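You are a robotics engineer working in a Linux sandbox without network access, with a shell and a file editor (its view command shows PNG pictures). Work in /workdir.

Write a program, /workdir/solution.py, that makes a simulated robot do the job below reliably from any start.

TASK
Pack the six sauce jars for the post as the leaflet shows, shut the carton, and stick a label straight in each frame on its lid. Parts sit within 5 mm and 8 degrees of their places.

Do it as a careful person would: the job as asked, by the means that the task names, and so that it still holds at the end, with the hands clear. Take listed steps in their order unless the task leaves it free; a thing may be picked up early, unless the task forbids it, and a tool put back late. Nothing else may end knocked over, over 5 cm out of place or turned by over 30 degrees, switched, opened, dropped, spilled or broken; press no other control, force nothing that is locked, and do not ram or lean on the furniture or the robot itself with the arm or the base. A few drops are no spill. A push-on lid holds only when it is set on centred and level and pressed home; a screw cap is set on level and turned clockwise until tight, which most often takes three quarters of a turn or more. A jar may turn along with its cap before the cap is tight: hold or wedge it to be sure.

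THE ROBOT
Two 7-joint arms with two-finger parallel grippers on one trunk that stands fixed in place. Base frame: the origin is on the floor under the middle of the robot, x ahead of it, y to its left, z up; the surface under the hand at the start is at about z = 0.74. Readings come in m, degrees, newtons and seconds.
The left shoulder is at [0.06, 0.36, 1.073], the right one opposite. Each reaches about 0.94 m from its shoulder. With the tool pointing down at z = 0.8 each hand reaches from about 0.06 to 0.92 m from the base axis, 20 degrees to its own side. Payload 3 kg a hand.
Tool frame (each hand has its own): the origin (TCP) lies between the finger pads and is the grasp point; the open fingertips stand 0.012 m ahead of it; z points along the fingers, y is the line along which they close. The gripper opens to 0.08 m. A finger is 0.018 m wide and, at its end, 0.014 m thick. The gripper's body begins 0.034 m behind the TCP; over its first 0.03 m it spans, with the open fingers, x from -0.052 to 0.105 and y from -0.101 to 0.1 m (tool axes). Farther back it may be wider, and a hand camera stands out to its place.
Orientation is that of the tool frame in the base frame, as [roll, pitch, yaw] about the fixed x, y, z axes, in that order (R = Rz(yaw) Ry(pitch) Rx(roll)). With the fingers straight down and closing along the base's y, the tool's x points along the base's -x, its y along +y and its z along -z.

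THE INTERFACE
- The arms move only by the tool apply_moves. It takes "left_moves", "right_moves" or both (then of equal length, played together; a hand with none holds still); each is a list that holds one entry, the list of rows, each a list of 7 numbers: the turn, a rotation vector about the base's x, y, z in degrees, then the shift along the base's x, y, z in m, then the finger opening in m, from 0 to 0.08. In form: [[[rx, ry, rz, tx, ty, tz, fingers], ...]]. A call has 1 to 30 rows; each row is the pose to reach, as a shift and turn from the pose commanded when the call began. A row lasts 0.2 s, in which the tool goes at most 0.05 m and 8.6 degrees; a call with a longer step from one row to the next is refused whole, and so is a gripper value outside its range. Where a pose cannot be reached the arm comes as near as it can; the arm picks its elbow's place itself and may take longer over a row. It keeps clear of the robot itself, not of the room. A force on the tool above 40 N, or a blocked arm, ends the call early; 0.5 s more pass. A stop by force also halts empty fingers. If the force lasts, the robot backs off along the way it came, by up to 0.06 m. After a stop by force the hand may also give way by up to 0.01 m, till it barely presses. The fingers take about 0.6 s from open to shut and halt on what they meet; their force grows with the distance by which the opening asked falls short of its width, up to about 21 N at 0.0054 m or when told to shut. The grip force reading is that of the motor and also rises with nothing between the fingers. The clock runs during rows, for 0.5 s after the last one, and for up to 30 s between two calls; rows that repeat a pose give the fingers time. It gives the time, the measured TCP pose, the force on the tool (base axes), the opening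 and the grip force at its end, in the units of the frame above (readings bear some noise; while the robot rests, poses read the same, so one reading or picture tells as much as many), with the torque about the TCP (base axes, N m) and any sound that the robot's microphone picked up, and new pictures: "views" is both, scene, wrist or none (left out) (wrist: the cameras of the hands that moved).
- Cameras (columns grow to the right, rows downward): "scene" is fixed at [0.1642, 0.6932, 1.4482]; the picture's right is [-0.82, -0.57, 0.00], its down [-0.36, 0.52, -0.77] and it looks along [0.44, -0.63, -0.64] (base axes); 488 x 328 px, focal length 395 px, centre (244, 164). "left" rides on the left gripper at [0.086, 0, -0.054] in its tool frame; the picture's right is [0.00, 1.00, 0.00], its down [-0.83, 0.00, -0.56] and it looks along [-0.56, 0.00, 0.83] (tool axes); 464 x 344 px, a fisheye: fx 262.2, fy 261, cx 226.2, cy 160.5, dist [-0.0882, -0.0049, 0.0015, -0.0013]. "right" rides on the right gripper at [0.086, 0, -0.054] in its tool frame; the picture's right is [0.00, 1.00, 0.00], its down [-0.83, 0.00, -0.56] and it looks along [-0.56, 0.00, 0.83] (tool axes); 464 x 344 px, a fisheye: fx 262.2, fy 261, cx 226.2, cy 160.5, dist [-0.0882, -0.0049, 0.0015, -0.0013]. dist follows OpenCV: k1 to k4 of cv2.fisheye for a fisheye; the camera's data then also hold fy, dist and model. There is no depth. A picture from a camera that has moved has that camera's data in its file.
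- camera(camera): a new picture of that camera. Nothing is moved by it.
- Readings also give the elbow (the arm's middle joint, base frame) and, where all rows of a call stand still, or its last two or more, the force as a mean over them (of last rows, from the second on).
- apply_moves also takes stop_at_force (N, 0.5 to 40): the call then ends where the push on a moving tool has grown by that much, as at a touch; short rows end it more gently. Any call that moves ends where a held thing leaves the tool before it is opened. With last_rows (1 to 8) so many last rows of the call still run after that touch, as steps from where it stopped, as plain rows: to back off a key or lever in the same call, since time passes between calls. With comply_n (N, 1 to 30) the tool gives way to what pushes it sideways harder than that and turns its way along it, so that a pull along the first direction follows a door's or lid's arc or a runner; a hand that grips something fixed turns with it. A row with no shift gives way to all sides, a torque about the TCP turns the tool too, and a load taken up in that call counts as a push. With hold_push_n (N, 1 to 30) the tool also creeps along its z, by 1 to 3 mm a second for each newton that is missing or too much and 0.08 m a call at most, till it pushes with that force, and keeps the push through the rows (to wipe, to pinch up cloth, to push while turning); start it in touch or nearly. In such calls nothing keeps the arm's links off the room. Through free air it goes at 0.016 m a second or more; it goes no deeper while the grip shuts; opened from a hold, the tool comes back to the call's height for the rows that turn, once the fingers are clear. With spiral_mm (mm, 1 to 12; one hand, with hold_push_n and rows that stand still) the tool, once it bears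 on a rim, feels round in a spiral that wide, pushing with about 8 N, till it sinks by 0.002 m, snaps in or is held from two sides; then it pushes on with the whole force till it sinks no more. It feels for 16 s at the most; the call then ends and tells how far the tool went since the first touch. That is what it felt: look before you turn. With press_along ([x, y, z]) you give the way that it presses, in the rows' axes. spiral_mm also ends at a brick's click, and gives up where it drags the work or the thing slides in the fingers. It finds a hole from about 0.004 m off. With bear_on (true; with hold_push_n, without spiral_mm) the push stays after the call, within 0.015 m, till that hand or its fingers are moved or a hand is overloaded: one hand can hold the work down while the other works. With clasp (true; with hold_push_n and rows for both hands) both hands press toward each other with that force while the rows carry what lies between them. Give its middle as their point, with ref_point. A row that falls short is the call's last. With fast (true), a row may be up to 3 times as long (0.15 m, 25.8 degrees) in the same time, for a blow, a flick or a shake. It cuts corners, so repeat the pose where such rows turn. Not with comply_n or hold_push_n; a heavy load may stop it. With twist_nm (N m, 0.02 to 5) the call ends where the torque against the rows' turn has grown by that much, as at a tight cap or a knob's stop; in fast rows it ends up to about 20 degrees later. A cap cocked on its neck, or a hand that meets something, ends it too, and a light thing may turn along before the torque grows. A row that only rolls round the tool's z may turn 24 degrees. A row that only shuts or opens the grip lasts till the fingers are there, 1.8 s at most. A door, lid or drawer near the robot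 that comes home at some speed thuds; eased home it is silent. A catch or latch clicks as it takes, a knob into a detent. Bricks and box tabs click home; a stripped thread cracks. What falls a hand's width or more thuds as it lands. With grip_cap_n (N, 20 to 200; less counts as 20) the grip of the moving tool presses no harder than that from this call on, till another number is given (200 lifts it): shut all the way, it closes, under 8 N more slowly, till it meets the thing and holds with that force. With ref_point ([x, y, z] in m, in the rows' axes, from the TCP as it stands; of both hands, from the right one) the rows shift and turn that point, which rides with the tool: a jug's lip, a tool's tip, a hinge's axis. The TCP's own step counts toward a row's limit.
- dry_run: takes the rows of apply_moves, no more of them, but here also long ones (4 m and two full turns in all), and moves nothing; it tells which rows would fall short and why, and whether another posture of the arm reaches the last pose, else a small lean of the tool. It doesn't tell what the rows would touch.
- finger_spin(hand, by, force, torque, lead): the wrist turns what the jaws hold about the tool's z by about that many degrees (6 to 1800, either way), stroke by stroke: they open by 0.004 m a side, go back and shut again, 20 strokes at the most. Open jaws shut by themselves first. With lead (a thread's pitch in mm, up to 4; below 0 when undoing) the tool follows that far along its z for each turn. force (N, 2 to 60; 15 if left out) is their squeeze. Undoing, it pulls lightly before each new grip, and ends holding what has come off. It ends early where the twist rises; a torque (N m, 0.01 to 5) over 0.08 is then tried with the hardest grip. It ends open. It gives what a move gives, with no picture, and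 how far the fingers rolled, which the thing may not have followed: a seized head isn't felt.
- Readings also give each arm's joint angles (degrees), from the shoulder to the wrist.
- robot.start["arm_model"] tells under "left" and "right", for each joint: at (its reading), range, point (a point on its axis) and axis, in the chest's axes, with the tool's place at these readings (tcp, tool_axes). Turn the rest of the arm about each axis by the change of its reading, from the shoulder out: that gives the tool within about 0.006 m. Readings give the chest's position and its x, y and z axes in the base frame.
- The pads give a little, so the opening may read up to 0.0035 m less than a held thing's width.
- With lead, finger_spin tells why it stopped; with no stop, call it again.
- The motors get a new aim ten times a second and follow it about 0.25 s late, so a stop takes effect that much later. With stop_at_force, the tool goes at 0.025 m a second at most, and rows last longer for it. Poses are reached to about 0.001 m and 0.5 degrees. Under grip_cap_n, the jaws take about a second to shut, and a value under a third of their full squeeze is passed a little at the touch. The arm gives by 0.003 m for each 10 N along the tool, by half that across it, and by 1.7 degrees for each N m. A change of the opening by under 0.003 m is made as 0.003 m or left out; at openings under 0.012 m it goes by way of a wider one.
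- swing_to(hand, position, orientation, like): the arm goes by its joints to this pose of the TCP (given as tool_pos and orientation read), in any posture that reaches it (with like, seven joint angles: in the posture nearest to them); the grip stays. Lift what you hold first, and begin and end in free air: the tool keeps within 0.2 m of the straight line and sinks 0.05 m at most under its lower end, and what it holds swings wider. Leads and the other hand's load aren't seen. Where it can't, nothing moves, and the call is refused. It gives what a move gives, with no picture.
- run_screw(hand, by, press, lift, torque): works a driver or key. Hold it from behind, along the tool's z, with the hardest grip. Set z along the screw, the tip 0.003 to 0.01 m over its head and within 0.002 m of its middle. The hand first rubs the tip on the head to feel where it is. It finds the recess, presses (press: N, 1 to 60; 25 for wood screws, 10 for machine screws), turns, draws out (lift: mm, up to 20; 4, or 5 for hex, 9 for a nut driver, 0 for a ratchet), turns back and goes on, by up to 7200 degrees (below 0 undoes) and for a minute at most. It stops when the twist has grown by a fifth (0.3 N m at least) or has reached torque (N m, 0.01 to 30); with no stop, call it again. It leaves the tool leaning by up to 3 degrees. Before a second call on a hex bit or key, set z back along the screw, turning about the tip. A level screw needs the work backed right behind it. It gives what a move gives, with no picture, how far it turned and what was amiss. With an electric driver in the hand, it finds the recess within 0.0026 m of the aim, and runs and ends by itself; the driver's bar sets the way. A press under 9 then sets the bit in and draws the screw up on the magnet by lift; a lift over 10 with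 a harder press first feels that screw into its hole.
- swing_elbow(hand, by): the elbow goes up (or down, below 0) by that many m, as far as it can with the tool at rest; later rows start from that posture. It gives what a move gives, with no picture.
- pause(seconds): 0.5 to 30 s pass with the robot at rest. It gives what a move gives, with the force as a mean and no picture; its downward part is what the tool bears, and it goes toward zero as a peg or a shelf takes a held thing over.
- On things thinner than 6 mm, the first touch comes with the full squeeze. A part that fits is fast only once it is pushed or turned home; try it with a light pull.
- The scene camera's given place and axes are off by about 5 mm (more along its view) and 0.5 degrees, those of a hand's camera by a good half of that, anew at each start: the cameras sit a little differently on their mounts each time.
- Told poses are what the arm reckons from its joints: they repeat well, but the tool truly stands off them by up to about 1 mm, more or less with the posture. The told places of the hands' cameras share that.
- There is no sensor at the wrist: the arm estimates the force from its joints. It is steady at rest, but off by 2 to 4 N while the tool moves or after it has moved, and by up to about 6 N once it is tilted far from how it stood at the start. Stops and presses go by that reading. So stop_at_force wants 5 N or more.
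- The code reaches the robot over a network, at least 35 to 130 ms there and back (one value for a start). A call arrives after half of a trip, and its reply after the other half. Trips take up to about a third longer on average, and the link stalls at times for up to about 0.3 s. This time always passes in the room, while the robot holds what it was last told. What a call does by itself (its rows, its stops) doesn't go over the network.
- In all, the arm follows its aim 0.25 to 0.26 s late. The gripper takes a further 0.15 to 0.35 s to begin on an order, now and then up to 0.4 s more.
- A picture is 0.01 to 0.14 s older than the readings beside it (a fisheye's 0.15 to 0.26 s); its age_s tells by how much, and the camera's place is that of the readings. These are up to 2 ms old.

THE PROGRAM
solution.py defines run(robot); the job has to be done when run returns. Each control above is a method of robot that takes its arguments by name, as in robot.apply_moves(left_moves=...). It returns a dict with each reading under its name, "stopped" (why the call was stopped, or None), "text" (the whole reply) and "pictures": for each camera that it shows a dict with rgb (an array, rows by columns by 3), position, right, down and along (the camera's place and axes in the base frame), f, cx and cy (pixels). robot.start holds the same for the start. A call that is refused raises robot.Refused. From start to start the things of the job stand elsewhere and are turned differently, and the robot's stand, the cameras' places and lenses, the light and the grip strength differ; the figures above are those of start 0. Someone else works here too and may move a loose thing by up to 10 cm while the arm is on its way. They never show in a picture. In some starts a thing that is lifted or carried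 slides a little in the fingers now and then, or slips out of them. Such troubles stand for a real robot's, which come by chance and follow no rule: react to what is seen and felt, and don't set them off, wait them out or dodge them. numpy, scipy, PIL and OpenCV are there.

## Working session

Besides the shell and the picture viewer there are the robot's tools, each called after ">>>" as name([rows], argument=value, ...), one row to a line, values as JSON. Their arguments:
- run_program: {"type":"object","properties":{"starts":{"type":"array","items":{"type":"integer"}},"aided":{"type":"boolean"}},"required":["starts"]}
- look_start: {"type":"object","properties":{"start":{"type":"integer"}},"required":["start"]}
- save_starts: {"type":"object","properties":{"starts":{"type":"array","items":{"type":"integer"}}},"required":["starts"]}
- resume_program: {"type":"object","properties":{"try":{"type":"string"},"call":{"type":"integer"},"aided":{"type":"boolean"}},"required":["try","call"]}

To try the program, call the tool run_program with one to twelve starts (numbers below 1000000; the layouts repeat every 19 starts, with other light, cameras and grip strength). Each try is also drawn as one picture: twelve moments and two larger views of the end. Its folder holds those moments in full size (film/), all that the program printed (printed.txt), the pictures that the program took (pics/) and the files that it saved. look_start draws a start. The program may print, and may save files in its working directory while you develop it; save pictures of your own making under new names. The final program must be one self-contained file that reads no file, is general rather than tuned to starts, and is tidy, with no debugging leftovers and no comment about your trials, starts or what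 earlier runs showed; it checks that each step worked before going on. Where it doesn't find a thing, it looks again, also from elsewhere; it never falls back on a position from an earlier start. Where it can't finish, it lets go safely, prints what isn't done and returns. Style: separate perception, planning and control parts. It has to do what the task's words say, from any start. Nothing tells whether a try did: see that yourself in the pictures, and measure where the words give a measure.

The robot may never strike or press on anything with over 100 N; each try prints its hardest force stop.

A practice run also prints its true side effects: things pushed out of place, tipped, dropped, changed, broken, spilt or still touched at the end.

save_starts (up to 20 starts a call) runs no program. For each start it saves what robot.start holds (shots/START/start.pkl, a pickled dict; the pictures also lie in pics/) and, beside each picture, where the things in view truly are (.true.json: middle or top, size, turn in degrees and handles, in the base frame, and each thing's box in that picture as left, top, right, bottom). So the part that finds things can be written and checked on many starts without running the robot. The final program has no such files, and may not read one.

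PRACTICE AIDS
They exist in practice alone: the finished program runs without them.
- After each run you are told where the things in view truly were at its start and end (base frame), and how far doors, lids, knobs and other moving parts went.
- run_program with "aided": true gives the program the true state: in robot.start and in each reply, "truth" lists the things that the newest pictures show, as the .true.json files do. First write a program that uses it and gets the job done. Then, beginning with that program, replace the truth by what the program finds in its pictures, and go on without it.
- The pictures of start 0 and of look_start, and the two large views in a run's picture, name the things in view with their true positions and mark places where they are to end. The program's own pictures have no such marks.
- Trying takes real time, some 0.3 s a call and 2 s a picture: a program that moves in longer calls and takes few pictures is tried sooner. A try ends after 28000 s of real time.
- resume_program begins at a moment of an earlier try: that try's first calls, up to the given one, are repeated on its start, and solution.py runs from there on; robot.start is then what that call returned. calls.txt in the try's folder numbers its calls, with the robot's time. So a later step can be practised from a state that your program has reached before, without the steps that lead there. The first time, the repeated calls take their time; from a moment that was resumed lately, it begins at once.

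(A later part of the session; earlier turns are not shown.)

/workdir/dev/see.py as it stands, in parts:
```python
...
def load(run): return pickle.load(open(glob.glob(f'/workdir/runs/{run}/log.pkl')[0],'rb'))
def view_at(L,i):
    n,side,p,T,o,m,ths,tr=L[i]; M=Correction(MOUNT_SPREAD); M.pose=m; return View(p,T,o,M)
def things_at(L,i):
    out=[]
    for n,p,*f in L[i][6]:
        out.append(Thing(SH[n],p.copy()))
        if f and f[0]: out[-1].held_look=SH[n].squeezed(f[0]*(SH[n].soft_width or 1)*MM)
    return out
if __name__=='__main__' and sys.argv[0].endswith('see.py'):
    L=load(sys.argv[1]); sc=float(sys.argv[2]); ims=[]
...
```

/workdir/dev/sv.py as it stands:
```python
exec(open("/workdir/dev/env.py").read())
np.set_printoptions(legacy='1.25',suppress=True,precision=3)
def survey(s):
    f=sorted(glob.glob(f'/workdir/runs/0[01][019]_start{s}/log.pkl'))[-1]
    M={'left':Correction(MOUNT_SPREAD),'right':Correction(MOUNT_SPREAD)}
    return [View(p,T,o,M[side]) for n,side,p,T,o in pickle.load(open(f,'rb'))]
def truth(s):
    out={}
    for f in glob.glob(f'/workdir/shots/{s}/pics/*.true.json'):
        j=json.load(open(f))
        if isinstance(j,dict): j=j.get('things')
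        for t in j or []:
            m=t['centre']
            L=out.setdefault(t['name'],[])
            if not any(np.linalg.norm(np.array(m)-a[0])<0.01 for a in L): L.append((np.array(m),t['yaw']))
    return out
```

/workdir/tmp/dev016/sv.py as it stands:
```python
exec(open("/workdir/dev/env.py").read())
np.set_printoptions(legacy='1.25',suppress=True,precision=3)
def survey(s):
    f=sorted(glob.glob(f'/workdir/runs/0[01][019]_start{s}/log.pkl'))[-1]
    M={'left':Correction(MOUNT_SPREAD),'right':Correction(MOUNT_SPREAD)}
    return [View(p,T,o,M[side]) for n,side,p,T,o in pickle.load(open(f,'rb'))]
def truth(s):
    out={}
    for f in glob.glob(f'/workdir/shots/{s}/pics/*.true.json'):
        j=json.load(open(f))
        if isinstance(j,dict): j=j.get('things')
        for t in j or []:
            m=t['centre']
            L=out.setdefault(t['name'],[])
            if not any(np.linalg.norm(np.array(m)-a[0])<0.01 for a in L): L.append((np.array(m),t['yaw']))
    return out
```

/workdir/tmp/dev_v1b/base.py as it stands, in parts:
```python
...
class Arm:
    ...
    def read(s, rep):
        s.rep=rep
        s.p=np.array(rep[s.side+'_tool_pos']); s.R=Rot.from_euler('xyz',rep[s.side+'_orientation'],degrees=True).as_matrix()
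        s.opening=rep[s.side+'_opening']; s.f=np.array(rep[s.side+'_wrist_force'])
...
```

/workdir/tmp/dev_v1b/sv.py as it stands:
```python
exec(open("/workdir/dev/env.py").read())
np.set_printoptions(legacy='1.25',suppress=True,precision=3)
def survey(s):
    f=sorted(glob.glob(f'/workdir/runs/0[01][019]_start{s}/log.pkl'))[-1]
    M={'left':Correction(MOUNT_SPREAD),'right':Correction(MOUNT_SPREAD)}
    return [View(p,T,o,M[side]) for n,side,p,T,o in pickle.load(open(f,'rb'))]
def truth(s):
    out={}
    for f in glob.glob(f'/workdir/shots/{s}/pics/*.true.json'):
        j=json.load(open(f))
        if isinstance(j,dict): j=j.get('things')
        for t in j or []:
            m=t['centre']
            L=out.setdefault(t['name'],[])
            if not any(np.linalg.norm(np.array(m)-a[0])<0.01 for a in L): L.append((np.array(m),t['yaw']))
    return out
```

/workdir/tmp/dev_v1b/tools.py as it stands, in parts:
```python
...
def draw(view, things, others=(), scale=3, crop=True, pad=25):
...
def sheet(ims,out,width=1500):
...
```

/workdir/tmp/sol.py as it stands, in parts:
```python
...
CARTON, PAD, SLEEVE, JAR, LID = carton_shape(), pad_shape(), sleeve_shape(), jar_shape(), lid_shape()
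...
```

```bash
cd /workdir; cat > dev/ev.sh <<'EOF'
#!/bin/bash
# ev.sh RUN PATTERN before after [width] [max]
grep -m${6:-9} -B$3 -A$4 "$2" /workdir/runs/$1/trace.txt | sed -E 's/ el\[[^]]*\]//; s/, /,/g; s/^ +//; s/move<//; s/-0\.0([] ,])/0\1/g; s/([[ ,])0\.0([] ,])/\10\2/g; s/-?1(79\.[7-9]|80\.0) /180 /; s/foam pad/pad/; s/ divider//; s/net sleeve/sleeve/; s/sauce jar/jar/; s/out of reach,approached as far as the arm can/OOR/; s/the commanded pose is now the measured one//' | cut -c1-${5:-230}
EOF
chmod +x dev/ev.sh; echo ==150; dev/ev.sh 046_start150 "jar slipped" 5 14; echo ==139;  dev/ev.sh 046_start139 "sleeve slipped" 8 12
```

```text
==150
#284 t626.9 r shut<pick<fetch n2 [556.4 -162.9 802.7 | 180 0 -150.2] e[-0.1,0.2,-0.2] F[-1.9,-0.2,1.9] op0.0428 gf33.9 
#285 t627.9 r shut<pick<fetch n2 [556.4 -163.0 802.7 | 180 0 -150.2] e[-0.1,0,-0.1] F[-1.7,0.2,1.9] op0.0428 gf34.1 
#286 t629.9 r pick<fetch n7 [557.0 -163.5 822.7 | 180 0 -150.2] e[0.5,-0.5,-0.1] F[-1.3,0.1,-1.4] op0.0428 gf34.5 
INJECT jar
#287 t631.0 r pack_one<g n5 [556.7 -163.4 887.2 | 180 0.2 -150.2] e[0.1,-0.2,-0.6] F[0.4,-1.1,0.2] op0.0304 gf0.1 ['stopped in row 4 (right hand): the held thing left the tool; ']
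Setback: the jar slipped out of the fingers.
#288 t632.4 r set_fingers<back_off<recovering n2 [556.5 -163.1 886.8 | 180 0.1 -150.2] e[-0.2,0.3,-0.4] F[-0.8,-0.8,1.1] op0.0444 gf0.1 
#289 t633.9 r back_off<recovering n4 [556.7 -163.0 896.8 | 180 0.1 -150.2] e[0.2,0.1,0] F[2.0,0.5,-1.9] op0.0444 gf0.0 
#290 t635.5 l back_off<recovering n5 [420.4 499.9 1049.5 | 180 -0.2 -179.9] e[0.1,0.5,-0.6] F[0.1,-0.3,-0.7] op0.0798 gf0.1 
#291 PIC 89 r locate<pack_one<g
confirm jar -> True sup 0.91/69 [562.5 -175.2 740.0 | 0 0 30.0] moved [-0.9 -13.5 0 | 0 0 0] TRUE-est [0.5,1.2,0] yaw 0.0
#292 t647.4 r travel<approach n5 [562.3 -175.1 864.8 | 180 0.1 -150.2] e[-0.2,0.1,-0.2] F[-0.3,0.4,1.9] op0.0603 gf0.1 
#293 PIC 90 r locate<approach<pick
confirm jar -> True sup 0.88/75 [563.0 -175.1 740.0 | 0 0 30.0] moved [0.4 -0.2 0 | 0 0 0] TRUE-est [0,1.1,0] yaw 0.0
#294 t652.5 r approach<pick n6 [562.6 -175.2 834.9 | 180 0.1 -150.2] e[-0.4,-0.1,-0.1] F[0.8,2.1,1.0] op0.0603 gf0.1 
#295 PIC 91 r pick<fetch<pack_one
confirm jar -> True sup 0.84/75 [563.1 -174.8 740.0 | 0 0 30.0] moved [0.3 0.3 0 | 0 0 0] TRUE-est [-0.1,0.8,0] yaw 0.0
confirm jar -> True sup 0.86/150 [563.0 -174.9 740.0 | 0 0 30.0] moved [-0.1 -0.1 0 | 0 0 0] TRUE-est [0,0.9,0] yaw 0.0
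#296 t655.4 r pick<fetch n10 [562.9 -174.9 803.7 | 180 0.1 -150.2] e[-0.1,0,0.7] F[1.4,-0.4,1.8] op0.0603 gf0.2 
#297 t656.8 r shut<pick<fetch n2 [562.8 -174.8 803.8 | 180 0 -149.7] e[-0.2,0.1,0.6] F[0.6,0.2,2.1] op0.0426 gf33.7 
#298 t657.8 r shut<pick<fetch n2 [562.8 -174.8 803.8 | 180 0.1 -149.7] e[-0.1,0.1,0.4] F[0.6,0.2,2.0] op0.0426 gf33.6 
#299 t659.8 r pick<fetch n7 [562.8 -174.9 823.2 | 180 0.1 -149.7] e[-0.1,0,-0.3] F[1.0,0.3,-1.4] op0.0426 gf34.1 
#300 t663.6 r travel<carry n17 [637.4 68.6 883.2 | 180 -0.4 -126.6] e[0.4,-0.7,0.2] F[0.9,0.5,0.5] op0.0304 gf0.0 ['stopped in row 16 (right hand): the held thing left the tool; ']
Setback: the jar slipped out of the fingers.
#301 t665.0 r set_fingers<back_off<recovering n2 [637.2 68.7 883.1 | 180 -0.3 -126.6] e[-0.2,0.1,-0.1] F[0.6,1.8,0.6] op0.0444 gf0.0 
#302 t666.4 r back_off<recovering n4 [637.0 68.6 893.2 | 180 -0.3 -126.6] e[-0.2,-0.1,0.1] F[-1.3,-0.2,0.4] op0.0444 gf0.1 
#303 t667.8 l back_off<recovering n4 [420.4 499.3 1059.5 | 180 -0.2 -179.9] e[0,-0.6,0] F[-0.6,0.6,-0.2] op0.0798 gf0.0 
#304 PIC 92 r views<sits<pack_one
fit_pair jar -> False sup 0.25/52 [637.0 69.3 754.0 | 0 0 98.6] moved [0 0.0 0 | 0 0.0 0] TRUE-est [-55.0,-16.3,33.0] yaw 0.0
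fit_pair sleeve -> False sup 0.55/29 [635.1 72.5 754.0 | 0 0 -81.4] TRUE-est [1.9,1.5,0] yaw 0.0
misfit jar sits<pack_one<g aside 3.7 high 0 lean 0 [-3.4 -1.4 0 | 0 0 0]
#305 t671.4 r travel<view_of n13 [598.6 81.5 921.5 | 180 -0.1 167.0] e[0.4,0.5,-0.2] F[2.5,1.6,-1.9] op0.08 gf0.0 
#306 PIC 93 r view_of<sits<pack_one
fit_pair jar -> False sup 0.18/112 [635.1 72.5 754.0 | 0 0 98.6] moved [0 0.0 0 | 0 0.0 0] TRUE-est [-53.1,-19.5,33.0] yaw 0.0
fit_pair sleeve -> False sup 0.65/54 [636.4 73.1 754.0 | 0 0 -81.4] TRUE-est [0.6,0.9,0] yaw 0.0
misfit jar sits<pack_one<g aside 1.5 high 0 lean 0 [-0.4 1.4 0 | 0 0 0]
#307 t675.5 r travel<view_of n15 [634.2 35.3 921.9 | 180 0.1 -93.0] e[-0.2,0,0.2] F[-0.1,0.7,-1.1] op0.08 gf0.0 
#308 PIC 94 r view_of<sits<pack_one
==139
#212 PIC 71 r pick<fetch<pack_one
confirm sleeve -> True sup 0.82/67 [362.8 -351.7 740.0 | 0 0.0 0] moved [-0.3 0 0.0 | 0 0 0.0] TRUE-est [0.2,0.7,0] yaw 0.0
confirm sleeve -> True sup 0.87/134 [363.0 -351.7 740.0 | 0 0.0 0] moved [0.2 0 0 | 0 0 0.0] TRUE-est [0,0.7,0] yaw 0.0
#213 t436.4 r pick<fetch n10 [362.9 -352.0 785.3 | 180 -7.9 179.7] e[-0.1,-0.3,-0.2] F[-0.9,-1.0,0.2] op0.0684 gf0.0 
#214 t438.3 r shut<pick<fetch n2 [362.6 -351.6 787.3 | 180 -8.0 180.0] e[-0.4,0.2,1.8] F[-3.8,-1.3,15.1] op0.03 gf37.0 
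#215 t439.3 r shut<pick<fetch n2 [362.7 -351.6 787.4 | 180 -8.0 179.9] e[-0.1,0.2,1.4] F[-2.9,-1.1,12.2] op0.03 gf37.0 
#216 t441.3 r pick<fetch n7 [363.0 -351.8 805.5 | 180 -8.0 179.8] e[0.2,-0.1,-0.9] F[-1.6,-1.1,-0.4] op0.03 gf37.2 
#217 t444.1 r travel<carry n23 [424.3 -292.4 879.8 | 180 -7.2 -163.7] e[-196.4,-190.7,14.3] F[-0.3,-1.1,0.3] op0.0 gf19.2 ['stopped in row 8 (right hand): the held thing left the tool; ']
Setback: the sleeve slipped out of the fingers.
#218 t445.3 r set_fingers<back_off<recovering n2 [424.2 -292.2 879.7 | 180 -7.1 -163.6] e[-0.1,0.2,-0.1] F[-0.4,-1.2,-0.1] op0.014 gf0.1 
#219 t446.7 r back_off<recovering n4 [424.1 -292.1 889.9 | 180 -7.1 -163.6] e[-0.1,0.1,0.2] F[-0.4,-0.9,-0.7] op0.014 gf0.0 
#220 t448.3 l back_off<recovering n5 [419.8 499.1 1050.5 | 180 0.2 -179.9] e[-0.2,-0.6,0.5] F[-0.1,-1.2,-0.1] op0.08 gf0.1 
#221 PIC 72 r locate<pack_one<g
confirm sleeve -> False sup 0.15/67 [424.8 -292.0 740.0 | 0 0.0 16.3] moved [0 0.0 0 | 0 0.0 0] TRUE-est [-21.8,-26.0,0] yaw 0.0
search sleeve -> True sup 0.83/66 [403.8 -318.7 740.0 | 0 0 0.0] moved [-27.6 -19.7 0 | 0 0 -16.3] TRUE-est [-0.8,0.7,0] yaw 0.0
#222 t453.3 r travel<approach n7 [404.0 -318.3 864.8 | 180 0 180.0] e[0.2,0.4,-0.2] F[-1.0,-1.3,0.1] op0.0684 gf0.1 
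#223 PIC 73 r locate<approach<pick
confirm sleeve -> True sup 0.88/67 [403.9 -318.5 740.0 | 0 0 0.0] moved [0 0.2 0 | 0 0.0 0] TRUE-est [-0.9,0.5,0] yaw 0.0
#224 t455.8 r approach<pick n4 [404.0 -318.6 816.9 | 180 -0.1 179.9] e[0.1,-0.1,-0.1] F[0,-1.4,-0.9] op0.0684 gf0.1 
#225 PIC 74 r pick<fetch<pack_one
confirm sleeve -> True sup 0.82/67 [403.8 -318.8 740.0 | 0 0.0 0] moved [-0.1 -0.3 0 | 0 0.0 0] TRUE-est [-0.8,0.8,0] yaw 0.0
```

```bash
cd /workdir && echo ==139; tail -22 runs/046_start139/trace.txt | sed -E 's/ el\[[^]]*\]//' | cut -c1-220; grep -n -B6 -A3 "40 N" runs/046_start139/trace.txt | sed -E 's/ el\[[^]]*\]//' | cut -c1-260; python3 dev/see.py 046_start150 2 92 93 94 97
```

```text
==139
    misfit net sleeve aim<insert<pack_one aside 0.2 high 25.0 lean 0.4 [0.2 0.0 25.0 | 0.1 -0.4 0.0]
  #235 t478.2 r move<aim<insert n8 [621.0 -101.7 839.3 | -179.8 -0.2 -110.8] e[0.0, -0.2, -0.1] F[0.0, -1.2, -1.5] op0.0304 gf33.8 
  #236 PIC 77 r views<locate_parcel<aim
  #237 PIC 78 l watch<views<locate_parcel
    confirm carton -> True sup 0.93/211 [613.6 -32.2 740.0 | -0.0 0.0 -110.8] moved [0.1 0.1 -0.0 | 0.0 0.0 -0.1] TRUE-est [0.4, 1.2, 0.0] yaw 0.8
    fit_pair net sleeve -> True sup 0.59/86 [620.6 -102.7 793.9 | -0.2 -0.0 69.2] moved [-0.2 0.1 -0.1 | -0.1 -0.1 0.0] TRUE-est [0.5, 0.6, -0.9] yaw 0.0
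    fit_pair carton -> True sup 0.93/211 [613.7 -32.2 740.0 | -0.0 0.0 -110.8] TRUE-est [0.3, 1.2, 0.0] yaw 0.8
    slide net sleeve [1.1 0.2 0.4 | 0.0 -0.2 -0.0]
    misfit net sleeve aim<insert<pack_one aside 0.4 high -0.1 lean 0.2 [-0.4 0.0 -0.1 | -0.2 -0.0 0.0]
  #238 t483.4 r move<insert<pack_one n19 [621.7 -101.3 806.2 | -179.8 -0.2 -110.8] e[0.4, 0.1, -0.7] F[-0.2, -2.1, -0.8] op0.0304 gf33.4 
  #239 t484.8 r set_fingers<let_go<insert n2 [621.7 -101.4 806.3 | -179.8 -0.2 -110.8] e[0.3, -0.0, -0.4] F[-0.1, -1.9, -0.8] op0.0604 gf0.0 
  #240 t487.4 r move<insert<pack_one n10 [621.2 -101.5 866.8 | -179.8 -0.1 -110.8] e[-0.3, -0.1, 0.2] F[-0.3, -2.5, -0.6] op0.0604 gf0.1 
  #241 PIC 79 r views<sits<pack_one
  #242 PIC 80 l watch<views<sits
    fit_pair net sleeve -> True sup 0.86/118 [621.8 -101.3 754.4 | 0.2 -0.6 69.2] moved [1.3 -0.6 0.4 | 0.2 -0.6 -0.0] TRUE-est [0.2, 0.6, -0.4] yaw 0.0
    fit_pair carton -> True sup 0.92/236 [613.8 -32.0 740.0 | -0.0 0.0 -110.7] TRUE-est [0.2, 1.0, 0.0] yaw 0.7
    misfit net sleeve sits<pack_one<g aside 1.1 high 0.4 lean 0.6 [1.0 -0.6 0.4 | 0.2 -0.6 -0.1]
  STATE after call 242: pack_one net sleeve
  #243 t499.3 l move<travel<use n19 [419.9 500.4 1040.4 | 179.8 0.2 -179.8] e[-0.1, 0.4, 0.4] F[-1.1, -1.1, -0.5] op0.08 gf0.0 
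  #244 t503.9 r move<travel<use n19 [419.8 -460.0 1040.5 | 179.8 -0.3 -179.9] e[-0.2, 0.0, 0.5] F[-0.3, -1.1, 0.3] op0.08 gf0.0 
Not done: the net sleeves and what follows, as no hand can bring the net sleeve to its place.
cpu 62.72874071
259-    confirm net sleeve -> False sup 0.00/0 [361.9 -353.4 740.0 | 0.0 0.0 0.0] moved [0.0 0.0 0.0 | 0.0 0.0 0.0] TRUE-est [1.1, 2.4, -0.0] yaw 0.0
260-  #139 t278.5 r move<approach<pick n6 [464.4 -201.9 816.5 | -179.9 0.1 -89.8] e[-0.1, 0.2, -0.5] F[0.6, -1.5, -0.7] op0.068 gf0.0 
261-  #140 PIC 50 r pick<fetch<pack_one
262-    confirm net sleeve -> True sup 0.76/67 [464.4 -202.5 740.0 | 0.0 -0.0 90.0] moved [-0.4 0.1 0.0 | 0.0 -0.0 0.0] TRUE-est [0.6, 0.5, -0.0] yaw 0.0
263-    confirm net sleeve -> True sup 0.81/134 [464.4 -202.3 740.0 | 0.0 -0.0 90.0] moved [0.2 -0.0 0.0 | 0.0 -0.0 0.0] TRUE-est [0.6, 0.3, -0.0] yaw 0.0
264-  #141 t281.3 r move<pick<fetch n10 [464.4 -202.4 785.2 | -179.9 0.1 -89.9] e[-0.0, -0.1, 0.2] F[0.6, -1.4, 0.3] op0.068 gf0.1 
265:  #142 t282.7 r shut<pick<fetch n2 [463.4 -202.9 787.8 | 179.7 0.1 -89.8] e[-1.0, -0.6, 2.7] F[-1.4, -2.5, 0.3] op0.0324 gf30.7 ['stopped in row 1 (right hand): the force on the tool passed its limit at 40 N (the readings are from after the stop); the comm
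266-  #143 t284.2 r shut<pick<fetch n2 [465.1 -202.6 789.7 | 179.5 0.2 -89.7] e[1.7, 0.3, 1.9] F[-0.8, -3.0, 5.9] op0.03 gf35.0 
267-  #144 t285.2 r shut<pick<fetch n2 [465.1 -202.5 789.7 | 179.5 0.2 -89.7] e[1.2, 0.3, 1.3] F[-0.7, -2.7, 5.7] op0.03 gf35.2 
268-  #145 t287.3 r move<pick<fetch n7 [464.1 -202.8 807.2 | 179.6 0.1 -89.7] e[-0.2, -0.1, -1.6] F[0.6, -0.8, -2.0] op0.03 gf34.9 
```

View /workdir/tmp/a.png

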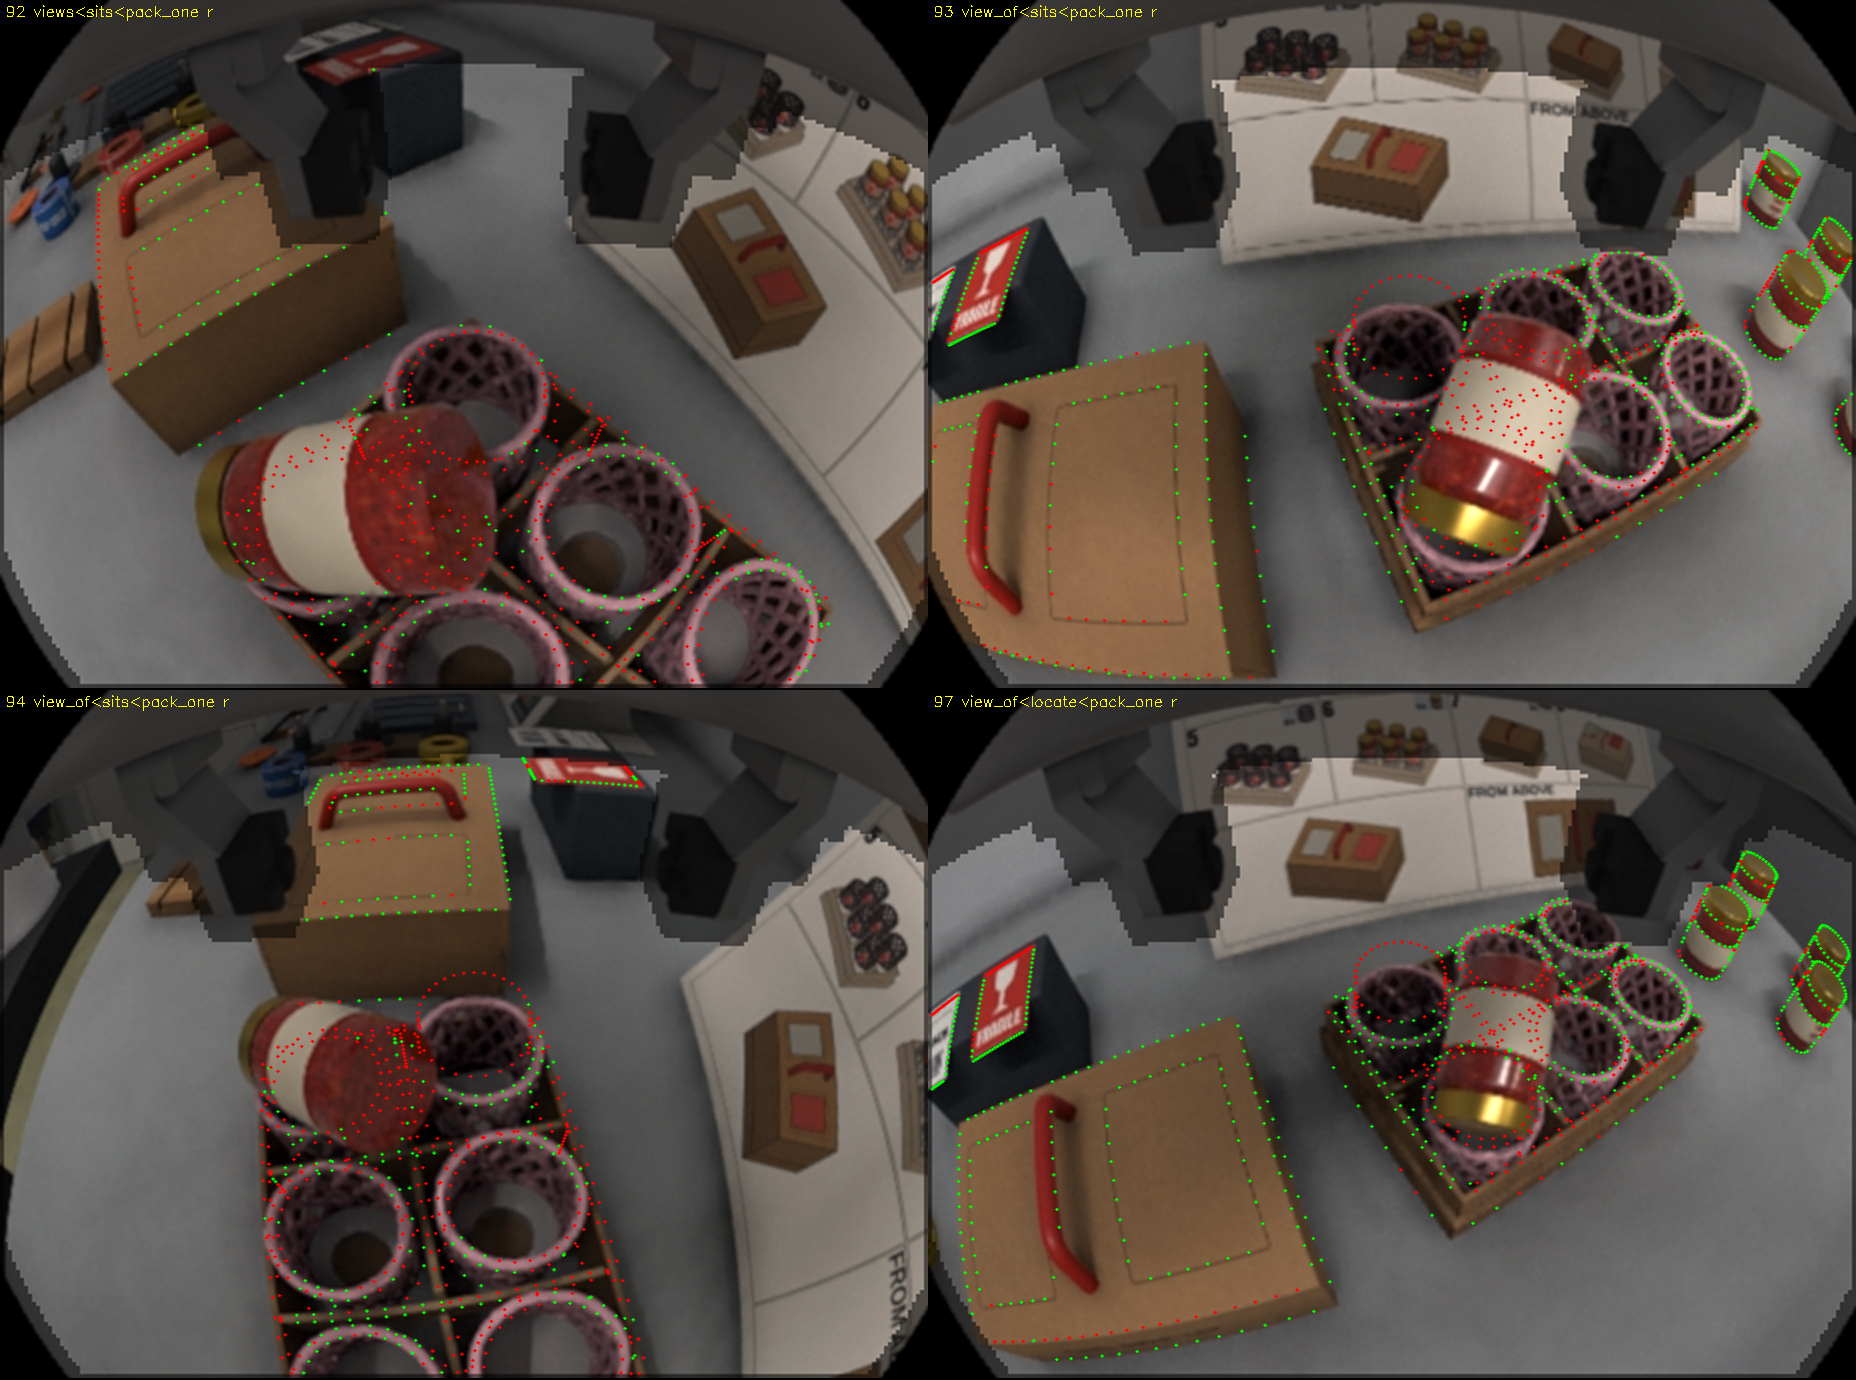

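```bash
cd /workdir && for r in runs/046_*; do echo -n "$r: "; grep -A0 "shut<pick" $r/trace.txt | grep -E "op0.0(2[6-9]|3[0-4])" | sed -E 's/.* F\[[^,]*, [^,]*, ([^]]*)\].*/\1/' | awk 'NR%2==0' | paste -sd' '; done; dev/ev.sh 046_start145 "met something" 8 3 260
```

```text
runs/046_start133: 1.3 4.3 2.7 3.3 0.2 0.2 -0.6 2.2 1.7 -1.2
runs/046_start135: 3.4 1.4 0.5 3.8 2.5 3.6
runs/046_start136: 2.5 2.3 3.2 4.6 4.7 2.3
runs/046_start138: 3.6 0.5 3.4 3.8 2.2 3.8 4.7 4.7
runs/046_start139: 2.0 3.3 1.8 1.9 4.3
runs/046_start141: 3.9 1.0 3.1 3.3 3.8 3.1 3.5 -1.0 4.1
runs/046_start143: 2.8 1.5 6.9 2.7 2.7 4.9 -0.9 1.7
runs/046_start145: 4.2 3.0 4.1 4.7 4.9 0.1 1.3 3.3
runs/046_start147: 0.0 2.4 1.3 -0.1
runs/046_start150: 5.0 0.9 1.3 10.9 4.9 5.5 5.7 5.4
fit_pair sleeve -> True sup 0.87/61 [677.2 -60.6 755.0 | 0.3 0.2 92.1] moved [0.3 0.4 1.0 | 0.3 0.2 0] TRUE-est [0.7,0.6,-1.0] yaw 0.0
fit_pair carton -> True sup 0.95/104 [646.0 -62.0 740.0 | 0 0.0 -87.9] TRUE-est [1.0,0,0] yaw -0.1
misfit sleeve sits<pack_one<g aside 0.4 high 1.0 lean 0.3 [0.2 0.3 1.0 | 0.3 0.2 0]
STATE after call 192: pack_one sleeve
#193 t384.2 r travel<approach n19 [543.8 -243.2 864.8 | 180 -57.8 -31.9] e[-0.4,0.3,-0.2] F[0.7,1.1,-0.1] op0.0678 gf0.1 
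#194 PIC 65 r locate<approach<pick
confirm sleeve -> True sup 0.93/54 [582.7 -268.0 766.5 | -147.8 90.0 0] moved [0 0.3 1.5 | 0.1 0 0] TRUE-est [1.6,0.2,-0.5] yaw 0.0
#195 t386.7 r approach<pick n7 [543.9 -242.6 814.4 | -179.6 -58.4 -32.5] e[1.1,0.3,15.9] F[-0.4,0.2,0.9] op0.0677 gf0.0 ['stopped in row 6 (right hand): the force on the tool passed its limit at 40 N (the readings are from after the stop); ']
Setback: the hand met something on its way.
#196 t389.9 r back_off<recovering n13 [543.9 -242.7 865.0 | 180 -58.4 -32.4] e[0,-0.1,0] F[1.2,-0.7,-1.5] op0.0678 gf0.0 
#197 t391.2 l back_off<recovering n4 [419.2 499.1 1049.4 | 180 0.1 179.8] e[-0.1,-0.4,-0.5] F[-0.3,0.6,-1.3] op0.0801 gf0.0 
#198 PIC 66 r locate<pack_one<g
```

```bash
cd /workdir && for r in 135 136 141 143 147; do echo == $r; grep "out of reach," runs/046_start$r/trace.txt | sed -E 's/ F\[[^]]*\]//; s/ gf[0-9.]*//; s/move<//; s/, /,/g; s/(left|right) hand out of reach,approached as far as the arm can: //; s/^ +//' | cut -c1-260 | head -7; done
```

```text
== 135
#425 t1131.8 r travel<set_down n30 [456.8 -57.4 837.3 | -128.9 -29.8 -42.0] e[11.3,-28.4,-0.7] op0.0433 el[-0.12,-0.08,1.07] ["row 18 (row 18: the arm would meet the robot's body; short by 0.003 m and 6.0 degrees)"]
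#433 t1150.9 r travel<set_down n18 [491.9 -143.5 884.6 | -179.1 19.2 158.9] e[-4.8,10.2,73.3] op0.0431 el[0.21,-0.21,1.32] ['row 8 (row 8: joint 5,6 at its end (1 is at the shoulder); short by 0.003 m and 5.0 degrees)']
#436 t1155.4 r back_off<recovering n4 [490.4 -144.7 896.6 | -179.9 20.0 158.7] e[-0.6,-0.9,-6.6] op0.0431 el[0.2,-0.21,1.33] ['row 2 (row 2: joint 5,6 at its end (1 is at the shoulder); short by 0.007 m and 1.0 degrees)']
#439 t1159.8 r back_off<recovering n4 [489.4 -145.8 905.6 | 179.6 20.2 158.5] e[0.0,0.0,-10.0] op0.0431 el[0.2,-0.22,1.33] ['row 1 (row 1: joint 5,6 at its end (1 is at the shoulder); short by 0.006 m and 0.0 degrees)']
#442 t1163.8 r travel<set_down n14 [488.9 -146.4 913.8 | 179.2 20.6 158.7] e[-7.8,7.3,102.5] op0.0431 el[0.19,-0.22,1.34] ['row 1 (row 1: joint 5,6 at its end (1 is at the shoulder); short by 0.003 m and 4.0 degrees)']
#445 t1168.0 r travel<set_down n14 [487.6 -148.0 922.4 | 178.5 21.2 158.8] e[-9.1,5.7,111.1] op0.0431 el[0.19,-0.22,1.34] ['row 1 (row 1: joint 5,6 at its end (1 is at the shoulder); short by 0.003 m and 4.0 degrees)']
#448 t1172.3 r travel<set_down n14 [487.5 -148.7 930.4 | 178.1 21.4 158.7] e[-9.2,5.0,119.1] op0.0431 el[0.18,-0.23,1.35] ['row 1 (row 1: joint 5,6 at its end (1 is at the shoulder); short by 0.003 m and 4.0 degrees)']
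== 136
#152 t308.0 r pack_one<g n15 [494.1 -180.9 920.9 | -165.0 -48.4 -20.4] e[-0.7,-0.7,30.5] op0.0301 el[0.07,-0.13,1.31] ['row 8 (row 8: joint 6 at its end (1 is at the shoulder); short by 0.001 m and 5.0 degrees)']
#364 t828.6 l travel<set_down n30 [444.4 55.7 837.9 | 139.2 -37.2 28.2] e[0.1,1.1,-0.1] op0.043 el[-0.12,0.09,1.08] ["row 29 (row 29: the arm would meet the robot's body; short by 0.0 m and 5.0 degrees)"]
#365 t829.4 l travel<set_down n8 [444.3 55.5 837.9 | 139.2 -37.1 28.2] e[-1.2,2.1,-0.1] op0.043 el[-0.12,0.09,1.08] ["row 1 (row 1: the arm would meet the robot's body; short by 0.001 m and 15.0 degrees)"]
#366 t830.4 l set_down<fetch n30 [444.3 55.5 837.9 | 139.2 -37.1 28.2] e[-1.2,2.1,50.9] op0.043 el[-0.12,0.09,1.08] ["row 2 (row 2: the arm would meet the robot's body; short by 0.003 m and 3.0 degrees)"]
#383 t899.0 l travel<set_down n30 [443.9 55.4 838.0 | 139.1 -36.9 28.4] e[-0.3,0.7,0.0] op0.043 el[-0.12,0.09,1.08] ["row 29 (row 29: the arm would meet the robot's body; short by 0.0 m and 5.0 degrees)"]
#384 t899.8 l travel<set_down n8 [443.9 55.3 838.0 | 139.1 -36.9 28.4] e[-1.6,1.9,0.0] op0.043 el[-0.12,0.09,1.08] ["row 1 (row 1: the arm would meet the robot's body; short by 0.001 m and 15.0 degrees)"]
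#385 t900.8 l set_down<fetch n30 [443.9 55.3 838.0 | 139.1 -36.9 28.4] e[-1.6,1.9,51.0] op0.043 el[-0.12,0.09,1.08] ["row 2 (row 2: the arm would meet the robot's body; short by 0.003 m and 3.0 degrees)"]
== 141
#387 t869.5 r travel<set_down n14 [592.1 74.5 854.6 | -138.4 -38.8 -28.2] e[29.6,-40.1,16.6] op0.0436 el[0.18,-0.09,1.22] ['row 3 (row 3: joint 6 at its end (1 is at the shoulder); short by 0.006 m and 5.0 degrees)']
#406 t940.1 r travel<set_down n14 [591.2 76.4 854.3 | -138.9 -39.6 -27.4] e[28.7,-38.2,16.3] op0.0436 el[0.18,-0.09,1.22] ['row 3 (row 3: joint 6 at its end (1 is at the shoulder); short by 0.005 m and 4.0 degrees)']
#429 t1025.6 l travel<set_down n27 [610.8 48.3 854.2 | 129.8 -12.3 66.6] e[48.3,-66.3,16.2] op0.0428 el[0.19,0.12,1.25] ['row 7 (row 7: joint 6 at its end (1 is at the shoulder); short by 0.005 m and 5.0 degrees)']
#644 t1582.7 l press_on<stick n8 [739.0 52.3 900.7 | -178.5 0.2 90.1] e[-17.4,0.4,47.5] op0.0 el[0.39,0.37,1.1] ['row 3 (row 3: joint 1 at its end (1 is at the shoulder); short by 0.022 m and 1.0 degrees)']
#650 t1588.7 l press_on<stick n7 [739.1 52.3 910.3 | -178.5 0.2 90.1] e[-17.5,1.1,57.1] op0.0 el[0.38,0.37,1.1] ['row 1 (row 1: joint 1 at its end (1 is at the shoulder); short by 0.013 m and 1.0 degrees)']
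#655 t1597.7 l travel<use n20 [739.5 54.1 926.6 | -178.5 0.1 90.5] e[319.5,-445.9,-113.4] op0.0799 el[0.38,0.37,1.12] ['row 1 (row 1: joint 1 at its end (1 is at the shoulder); short by 0.034 m and 0.0 degrees)']
#658 t1601.5 l travel<use n20 [739.6 55.0 939.4 | -178.5 0.1 90.4] e[319.6,-445.0,-100.6] op0.0799 el[0.38,0.37,1.12] ['row 1 (row 1: joint 1 at its end (1 is at the shoulder); short by 0.032 m and 0.0 degrees)']
== 143
#462 t1111.2 l travel<set_down n18 [410.5 -66.0 838.9 | 133.8 -23.3 44.0] e[-28.9,-0.8,0.9] op0.0432 el[-0.0,0.07,1.22] ['row 4 (row 4: joint 6 at its end (1 is at the shoulder); short by 0.002 m and 4.0 degrees)']
#481 t1182.5 l travel<set_down n18 [411.4 -69.9 839.6 | 134.0 -25.8 42.1] e[-28.0,-4.7,1.6] op0.043 el[-0.0,0.07,1.21] ['row 5 (row 5: joint 6 at its end (1 is at the shoulder); short by 0.003 m and 6.0 degrees)']
#503 t1260.5 r travel<set_down n30 [377.0 -74.9 838.2 | -148.9 20.0 -99.0] e[-21.1,-3.2,0.2] op0.043 el[0.08,-0.15,1.32] ['row 21 (row 21: joint 6 at its end (1 is at the shoulder); short by 0.002 m and 4.0 degrees)']
#522 t1328.7 r travel<set_down n30 [393.7 -73.0 840.4 | -134.1 -3.0 -76.9] e[-13.1,-2.7,2.4] op0.043 el[-0.01,-0.09,1.25] ['row 26 (row 26: joint 6 at its end (1 is at the shoulder); short by 0.004 m and 5.0 degrees)']
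#544 t1410.8 l travel<set_down n21 [403.6 -70.7 839.3 | 130.1 -12.0 54.8] e[-35.8,-5.5,1.3] op0.043 el[-0.01,0.07,1.21] ['row 3 (row 3: joint 6 at its end (1 is at the shoulder); short by 0.003 m and 4.0 degrees)']
== 147
#393 t929.3 l travel<set_down n30 [327.2 -62.5 838.0 | 137.7 -18.5 15.8] e[12.7,39.5,-0.0] op0.0421 el[-0.13,0.13,1.2] ["row 24 (row 24: the arm would meet the robot's body; short by 0.008 m and 7.0 degrees)"]
#450 t1108.0 r travel<set_down n22 [615.6 -266.5 838.3 | 179.4 -65.4 0.2] e[1.0,-4.8,0.3] op0.0433 el[0.26,-0.36,1.33] ['row 20 (row 20: joint 5 at its end (1 is at the shoulder); short by 0.005 m and 7.0 degrees)']
#474 t1210.8 r travel<set_down n22 [615.7 -266.4 838.5 | 180.0 -65.3 -0.6] e[1.1,-4.7,0.5] op0.0429 el[0.26,-0.36,1.33] ['row 20 (row 20: joint 5 at its end (1 is at the shoulder); short by 0.005 m and 7.0 degrees)']
#581 t1471.3 r travel<post_watcher n14 [364.6 -75.6 1048.7 | -179.8 20.4 -150.6] e[0.5,-5.7,0.2] op0.08 el[-0.04,-0.38,1.38] ['row 12 (row 12: the arm would meet the other arm; short by 0.006 m and 1.0 degrees)']
```

```bash
cd /workdir && grep -rn "dry_run" dev/*.py | head -5; echo ==133; tail -48 runs/046_start133/trace.txt | grep -v "move<\|set_fing" | cut -c1-200 | head -24; echo ==135; dev/ev.sh 046_start135 "no longer" 9 0 200 2;  echo ==143; dev/ev.sh 046_start143 "no longer" 7 0 200 1; echo ==147; dev/ev.sh 046_start147 "no longer" 7 0 200 1
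```

```text
dev/e8.py:6:        return robot.dry_run(right_moves=[rows])
==133
  #325 t689.3 r shut<pick<fetch n2 [708.1 -325.8 803.3 | 180.0 0.1 -179.7] e[-0.1, 0.2, 0.3] F[-0.8, -2.0, 0.2] op0.0432 gf21.1 el[0.32, -0.45, 1.24] 
  #326 t690.3 r shut<pick<fetch n2 [708.1 -325.8 803.3 | 180.0 0.1 -179.7] e[-0.1, 0.2, 0.2] F[-0.6, -1.9, 0.2] op0.0432 gf21.0 el[0.32, -0.45, 1.24] 
  INJECT sauce jar
Setback: INJECTED drop.
  #335 PIC 104 r locate<pack_one<g
    confirm sauce jar -> False sup 0.07/67 [689.6 -294.2 740.0 | 0.0 0.0 -60.3] moved [0.0 0.0 0.0 | 0.0 0.0 0.0] TRUE-est [-103.6, -48.8, 0.0] yaw 0.0
    search sauce jar -> False sup 0.07/67 [689.6 -294.2 740.0 | 0.0 0.0 -60.3] moved [0.0 0.0 0.0 | 0.0 0.0 0.0] TRUE-est [-103.6, -48.8, 0.0] yaw 0.0
  #337 PIC 105 r view_of<locate<pack_one
    confirm sauce jar -> False sup 0.06/77 [689.6 -294.2 740.0 | 0.0 0.0 -60.3] moved [0.0 0.0 0.0 | 0.0 0.0 0.0] TRUE-est [-103.6, -48.8, 0.0] yaw 0.0
    search sauce jar -> False sup 0.06/77 [689.6 -294.2 740.0 | 0.0 0.0 -60.3] moved [0.0 0.0 0.0 | 0.0 0.0 0.0] TRUE-est [-103.6, -48.8, 0.0] yaw 0.0
  #339 PIC 106 r view_of<locate<pack_one
    confirm sauce jar -> False sup 0.33/78 [689.6 -294.2 740.0 | 0.0 0.0 -60.3] moved [0.0 0.0 0.0 | 0.0 0.0 0.0] TRUE-est [-103.6, -48.8, 0.0] yaw 0.0
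    search sauce jar -> False sup 0.33/78 [689.6 -294.2 740.0 | 0.0 0.0 -60.3] moved [0.0 0.0 0.0 | 0.0 0.0 0.0] TRUE-est [-103.6, -48.8, 0.0] yaw 0.0
  #341 PIC 107 r view_of<locate<pack_one
    confirm sauce jar -> False sup 0.09/75 [689.6 -294.2 740.0 | 0.0 0.0 -60.3] moved [0.0 0.0 0.0 | 0.0 0.0 0.0] TRUE-est [-103.6, -48.8, 0.0] yaw 0.0
    search sauce jar -> False sup 0.09/75 [689.6 -294.2 740.0 | 0.0 0.0 -60.3] moved [0.0 0.0 0.0 | 0.0 0.0 0.0] TRUE-est [-103.6, -48.8, 0.0] yaw 0.0
    search sauce jar -> False sup 0.09/75 [689.6 -294.2 740.0 | 0.0 0.0 -60.3] moved [0.0 0.0 0.0 | 0.0 0.0 0.0] TRUE-est [-103.6, -48.8, 0.0] yaw 0.0
  #345 PIC 108 l sweep<locate<pack_one
  #347 PIC 109 l sweep<locate<pack_one
  #349 PIC 110 l sweep<locate<pack_one
  #353 PIC 111 r sweep<locate<pack_one
  #355 PIC 112 r sweep<locate<pack_one
  #357 PIC 113 r sweep<locate<pack_one
    search sauce jar -> False sup 0.09/75 [689.6 -294.2 740.0 | 0.0 0.0 -60.3] moved [0.0 0.0 0.0 | 0.0 0.0 0.0] TRUE-est [-103.6, -48.8, 0.0] yaw 0.0
==135
#374 t855.5 r set_down<fetch n13 [508.9 -160.6 774.4 | 164.9 0 135.1] e[0.5,-0.6,2.3] F[0.4,-1.3,1.4] op0.0424 gf41.7 ["stopped in row 12 (right hand): the force on the tool changed by as much as was 
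#375 t856.9 r set_fingers<let_go<set_down n2 [508.8 -160.7 774.4 | 164.9 0 135.1] e[-0.1,-0.1,0] F[0.4,-1.1,1.1] op0.0603 gf0.6 
#376 t859.8 r set_down<fetch n11 [508.4 -160.9 844.4 | 164.9 0 135.1] e[-0.5,-0.3,0] F[1.3,-0.1,-1.5] op0.0603 gf0.1 
#377 t892.1 r travel<approach n8 [501.5 -148.3 865.0 | 180 28.0 135.1] e[0.2,0.5,0] F[0.7,1.1,0.6] op0.0603 gf0.0 
#378 PIC 114 r locate<approach<pick
confirm jar -> True sup 0.90/78 [530.3 -186.7 761.1 | 89.7 -75.0 -134.3] moved [0.7 -6.3 0.6 | 0.4 0.2 0] TRUE-est [0.6,-0.9,0.9] yaw 0.0
#379 t894.7 r approach<pick n7 [496.5 -153.0 793.1 | 180 27.9 135.5] e[0.4,0,0] F[0.6,0.4,1.1] op0.0603 gf0.1 
#380 PIC 115 r pick<fetch<pack_one
confirm jar -> False sup 0.40/55 [530.3 -186.7 761.1 | 0.3 -89.9 -44.8] moved [0 0.0 0 | 0 0.0 0] TRUE-est [0.6,-0.9,0.9] yaw 0.0
Setback: the jar is no longer under the hand.
--
#382 t900.5 l back_off<recovering n5 [420.2 499.8 1050.6 | 180 0.1 179.9] e[-0.2,-0.1,0.2] F[-2.0,-1.9,0.1] op0.0799 gf0.0 
#383 PIC 116 r locate<pack_one<g
confirm jar -> True sup 0.86/78 [530.2 -187.1 761.1 | 0.2 -89.9 -44.8] moved [0 -0.4 -0.2 | -0.1 0 0] TRUE-est [0.7,-0.5,0.9] yaw 0.0
#384 t932.3 r travel<approach n5 [496.1 -153.0 864.3 | 180 27.9 135.5] e[0.1,0.4,-0.7] F[1.6,2.3,-1.3] op0.0603 gf0.0 
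#385 PIC 117 r locate<approach<pick
confirm jar -> True sup 0.86/78 [530.2 -187.1 761.1 | 0.2 -89.9 -44.8] moved [0 0.0 0 | 0 0 0] TRUE-est [0.7,-0.4,0.9] yaw 0.0
#386 t934.7 r approach<pick n7 [496.0 -153.7 793.4 | 180 27.9 135.5] e[0,-0.3,0.3] F[-0.1,1.0,1.7] op0.0603 gf0.1 
#387 PIC 118 r pick<fetch<pack_one
confirm jar -> False sup 0.46/54 [530.2 -187.1 761.1 | 0.2 -89.9 -44.8] moved [0 0.0 0 | 0 0.0 0] TRUE-est [0.7,-0.4,0.9] yaw 0.0
Setback: the jar is no longer under the hand.
==143
#233 t476.3 l travel<approach n30 [364.7 -67.2 934.4 | 180 28.1 1.5] e[-0.1,0.5,-0.6] F[-0.2,1.4,-1.9] op0.0681 gf0.0 
#234 t477.6 l travel<approach n4 [364.8 -67.6 864.9 | 180 28.0 1.5] e[0,0.1,-0.1] F[-1.6,-0.1,0.5] op0.0681 gf0.0 
#235 PIC 78 l locate<approach<pick
confirm sleeve -> True sup 0.88/57 [327.5 -67.3 766.5 | -0.6 90.0 0] moved [0 1.4 0.7 | 0.9 0 0] TRUE-est [-0.5,-1.0,-0.5] yaw 0.0
#236 t479.8 l approach<pick n7 [365.5 -67.1 798.7 | 180 28.0 0.7] e[0,-0.2,0.2] F[-0.8,0.3,-1.4] op0.0681 gf0.2 
#237 PIC 79 l pick<fetch<pack_one
confirm sleeve -> False sup 0.49/47 [327.5 -67.3 766.5 | -179.4 -90.0 0] moved [0 0.0 0 | 0 0.0 0] TRUE-est [-0.5,-1.0,-0.5] yaw 0.0
Setback: the sleeve is no longer under the hand.
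==147
#370 t830.3 l travel<approach n3 [419.7 500.6 1039.9 | 180 -0.3 179.8] e[-0.3,0.6,-0.1] F[-0.7,-0.4,0.5] op0.0796 gf0.1 
#371 t835.5 l travel<approach n23 [350.0 36.9 864.8 | 180 27.7 89.5] e[0.3,-0.3,-0.2] F[0.7,-1.8,0.1] op0.0597 gf0.0 
#372 PIC 114 l locate<approach<pick
confirm jar -> True sup 0.90/77 [360.3 -12.0 759.9 | 89.2 -75.0 -179.5] moved [-4.8 9.9 -1.1 | 0 0.2 0] TRUE-est [-0.5,1.0,1.9] yaw 0.0
#373 t838.0 l approach<pick n7 [360.3 35.7 792.5 | 180 27.7 89.5] e[-0.2,-0.3,0.4] F[0.4,0,0.8] op0.0597 gf0.0 
#374 PIC 115 l pick<fetch<pack_one
confirm jar -> False sup 0.52/61 [360.3 -12.0 759.9 | 0 -89.8 -90.4] moved [0 0.0 0 | 0 0.0 0] TRUE-est [-0.5,1.0,1.9] yaw 0.0
Setback: the jar is no longer under the hand.
```

```bash
cd /workdir && cat > dev/see2.py <<'EOF'
# see2.py scale RUN:idx[-+] ...
exec(open('dev/see.py').read().split("if __name__")[0])
sc=float(sys.argv[1]); ims=[]; C={}
for a in sys.argv[2:]:
    run,a=a.split(':'); run=run if '_' in run else '046_start'+run
    L=C.setdefault(run,None) or load(run); C[run]=L
    i=int(a.rstrip('+-')); v=view_at(L,i); ths=[] if a.endswith('-') else things_at(L,min(i+a.count('+'),len(L)-1))
    im=draw(v,[t for t in ths if len(t.shape.points) and t.shape in (JAR,SLEEVE)],ths,scale=2,crop=False)
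    im=cv2.resize(im,None,fx=sc/2,fy=sc/2,interpolation=cv2.INTER_AREA)
    cv2.putText(im,f'{run} {i} {L[i][0]} {L[i][1][0]}',(5,16),0,0.5,(0,255,255),1); ims.append(im)
sheet(ims,'tmp/a.png',1900)
EOF
grep "PIC" runs/046_start145/trace.txt | tail -12 | paste -sd' '; python3 dev/see2.py 1.36 133:105 133:106 133:111 135:115 143:79 147:115 145:65 145:78 145:79; cat dev/e8.py | head -30
```

```text
  #256 PIC 85 r locate<approach<pick   #258 PIC 86 r pick<fetch<pack_one   #270 PIC 87 r locate<pack_one<g   #272 PIC 88 r view_of<locate<pack_one   #274 PIC 89 r view_of<locate<pack_one   #276 PIC 90 r view_of<locate<pack_one   #280 PIC 91 l sweep<locate<pack_one   #282 PIC 92 l sweep<locate<pack_one   #284 PIC 93 l sweep<locate<pack_one   #288 PIC 94 r sweep<locate<pack_one   #290 PIC 95 r sweep<locate<pack_one   #292 PIC 96 r sweep<locate<pack_one
def run(robot):
    np.set_printoptions(suppress=True,precision=2)
    R=Arm(robot,'right'); S=SHOULDER['right']; out=[]
    def dry(*Ts):
        rows=[[*map(float,Rotation.from_matrix(T[:3,:3]@R.pose[:3,:3].T).as_rotvec(degrees=True)),*map(float,T[:3,3]-R.pose[:3,3]),0.08] for T in Ts]
        return robot.dry_run(right_moves=[rows])
    R.move(tool_pose([0.45,-0.25,0.93],20),hold=2)
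    first=True
    for az in (35,0):
      for d in (0.18,0.21,0.24,0.28,0.78,0.80,0.82):
        for z in (0.79,0.90):
            p=S+d*np.array([np.cos(np.radians(az)),np.sin(np.radians(az)),0]); p[2]=z
            r=dry(tool_pose([p[0],p[1],0.92],az),tool_pose(p,az))
            if first: print({k:v for k,v in r.items() if k!='pictures'}); first=False
            if az==35 or d<0.3: print(az,d,z,r['text'][:230].replace('\n',' '))
    for d in (0.26,0.22):
      for yaw in (35,100,-30):
        p=S+d*np.array([np.cos(np.radians(35)),np.sin(np.radians(35)),0]); p[2]=0.9
        R.move(tool_pose(p,yaw),hold=3); print(R.reply['right_joint angles'])
        p[2]=0.84; R.move(tool_pose(p,yaw),hold=3); print(R.reply['right_joint angles'])
    R.move(tool_pose([0.45,-0.25,0.93],20),hold=2); print(R.reply['right_joint angles']); print(R.reply['text'])
```

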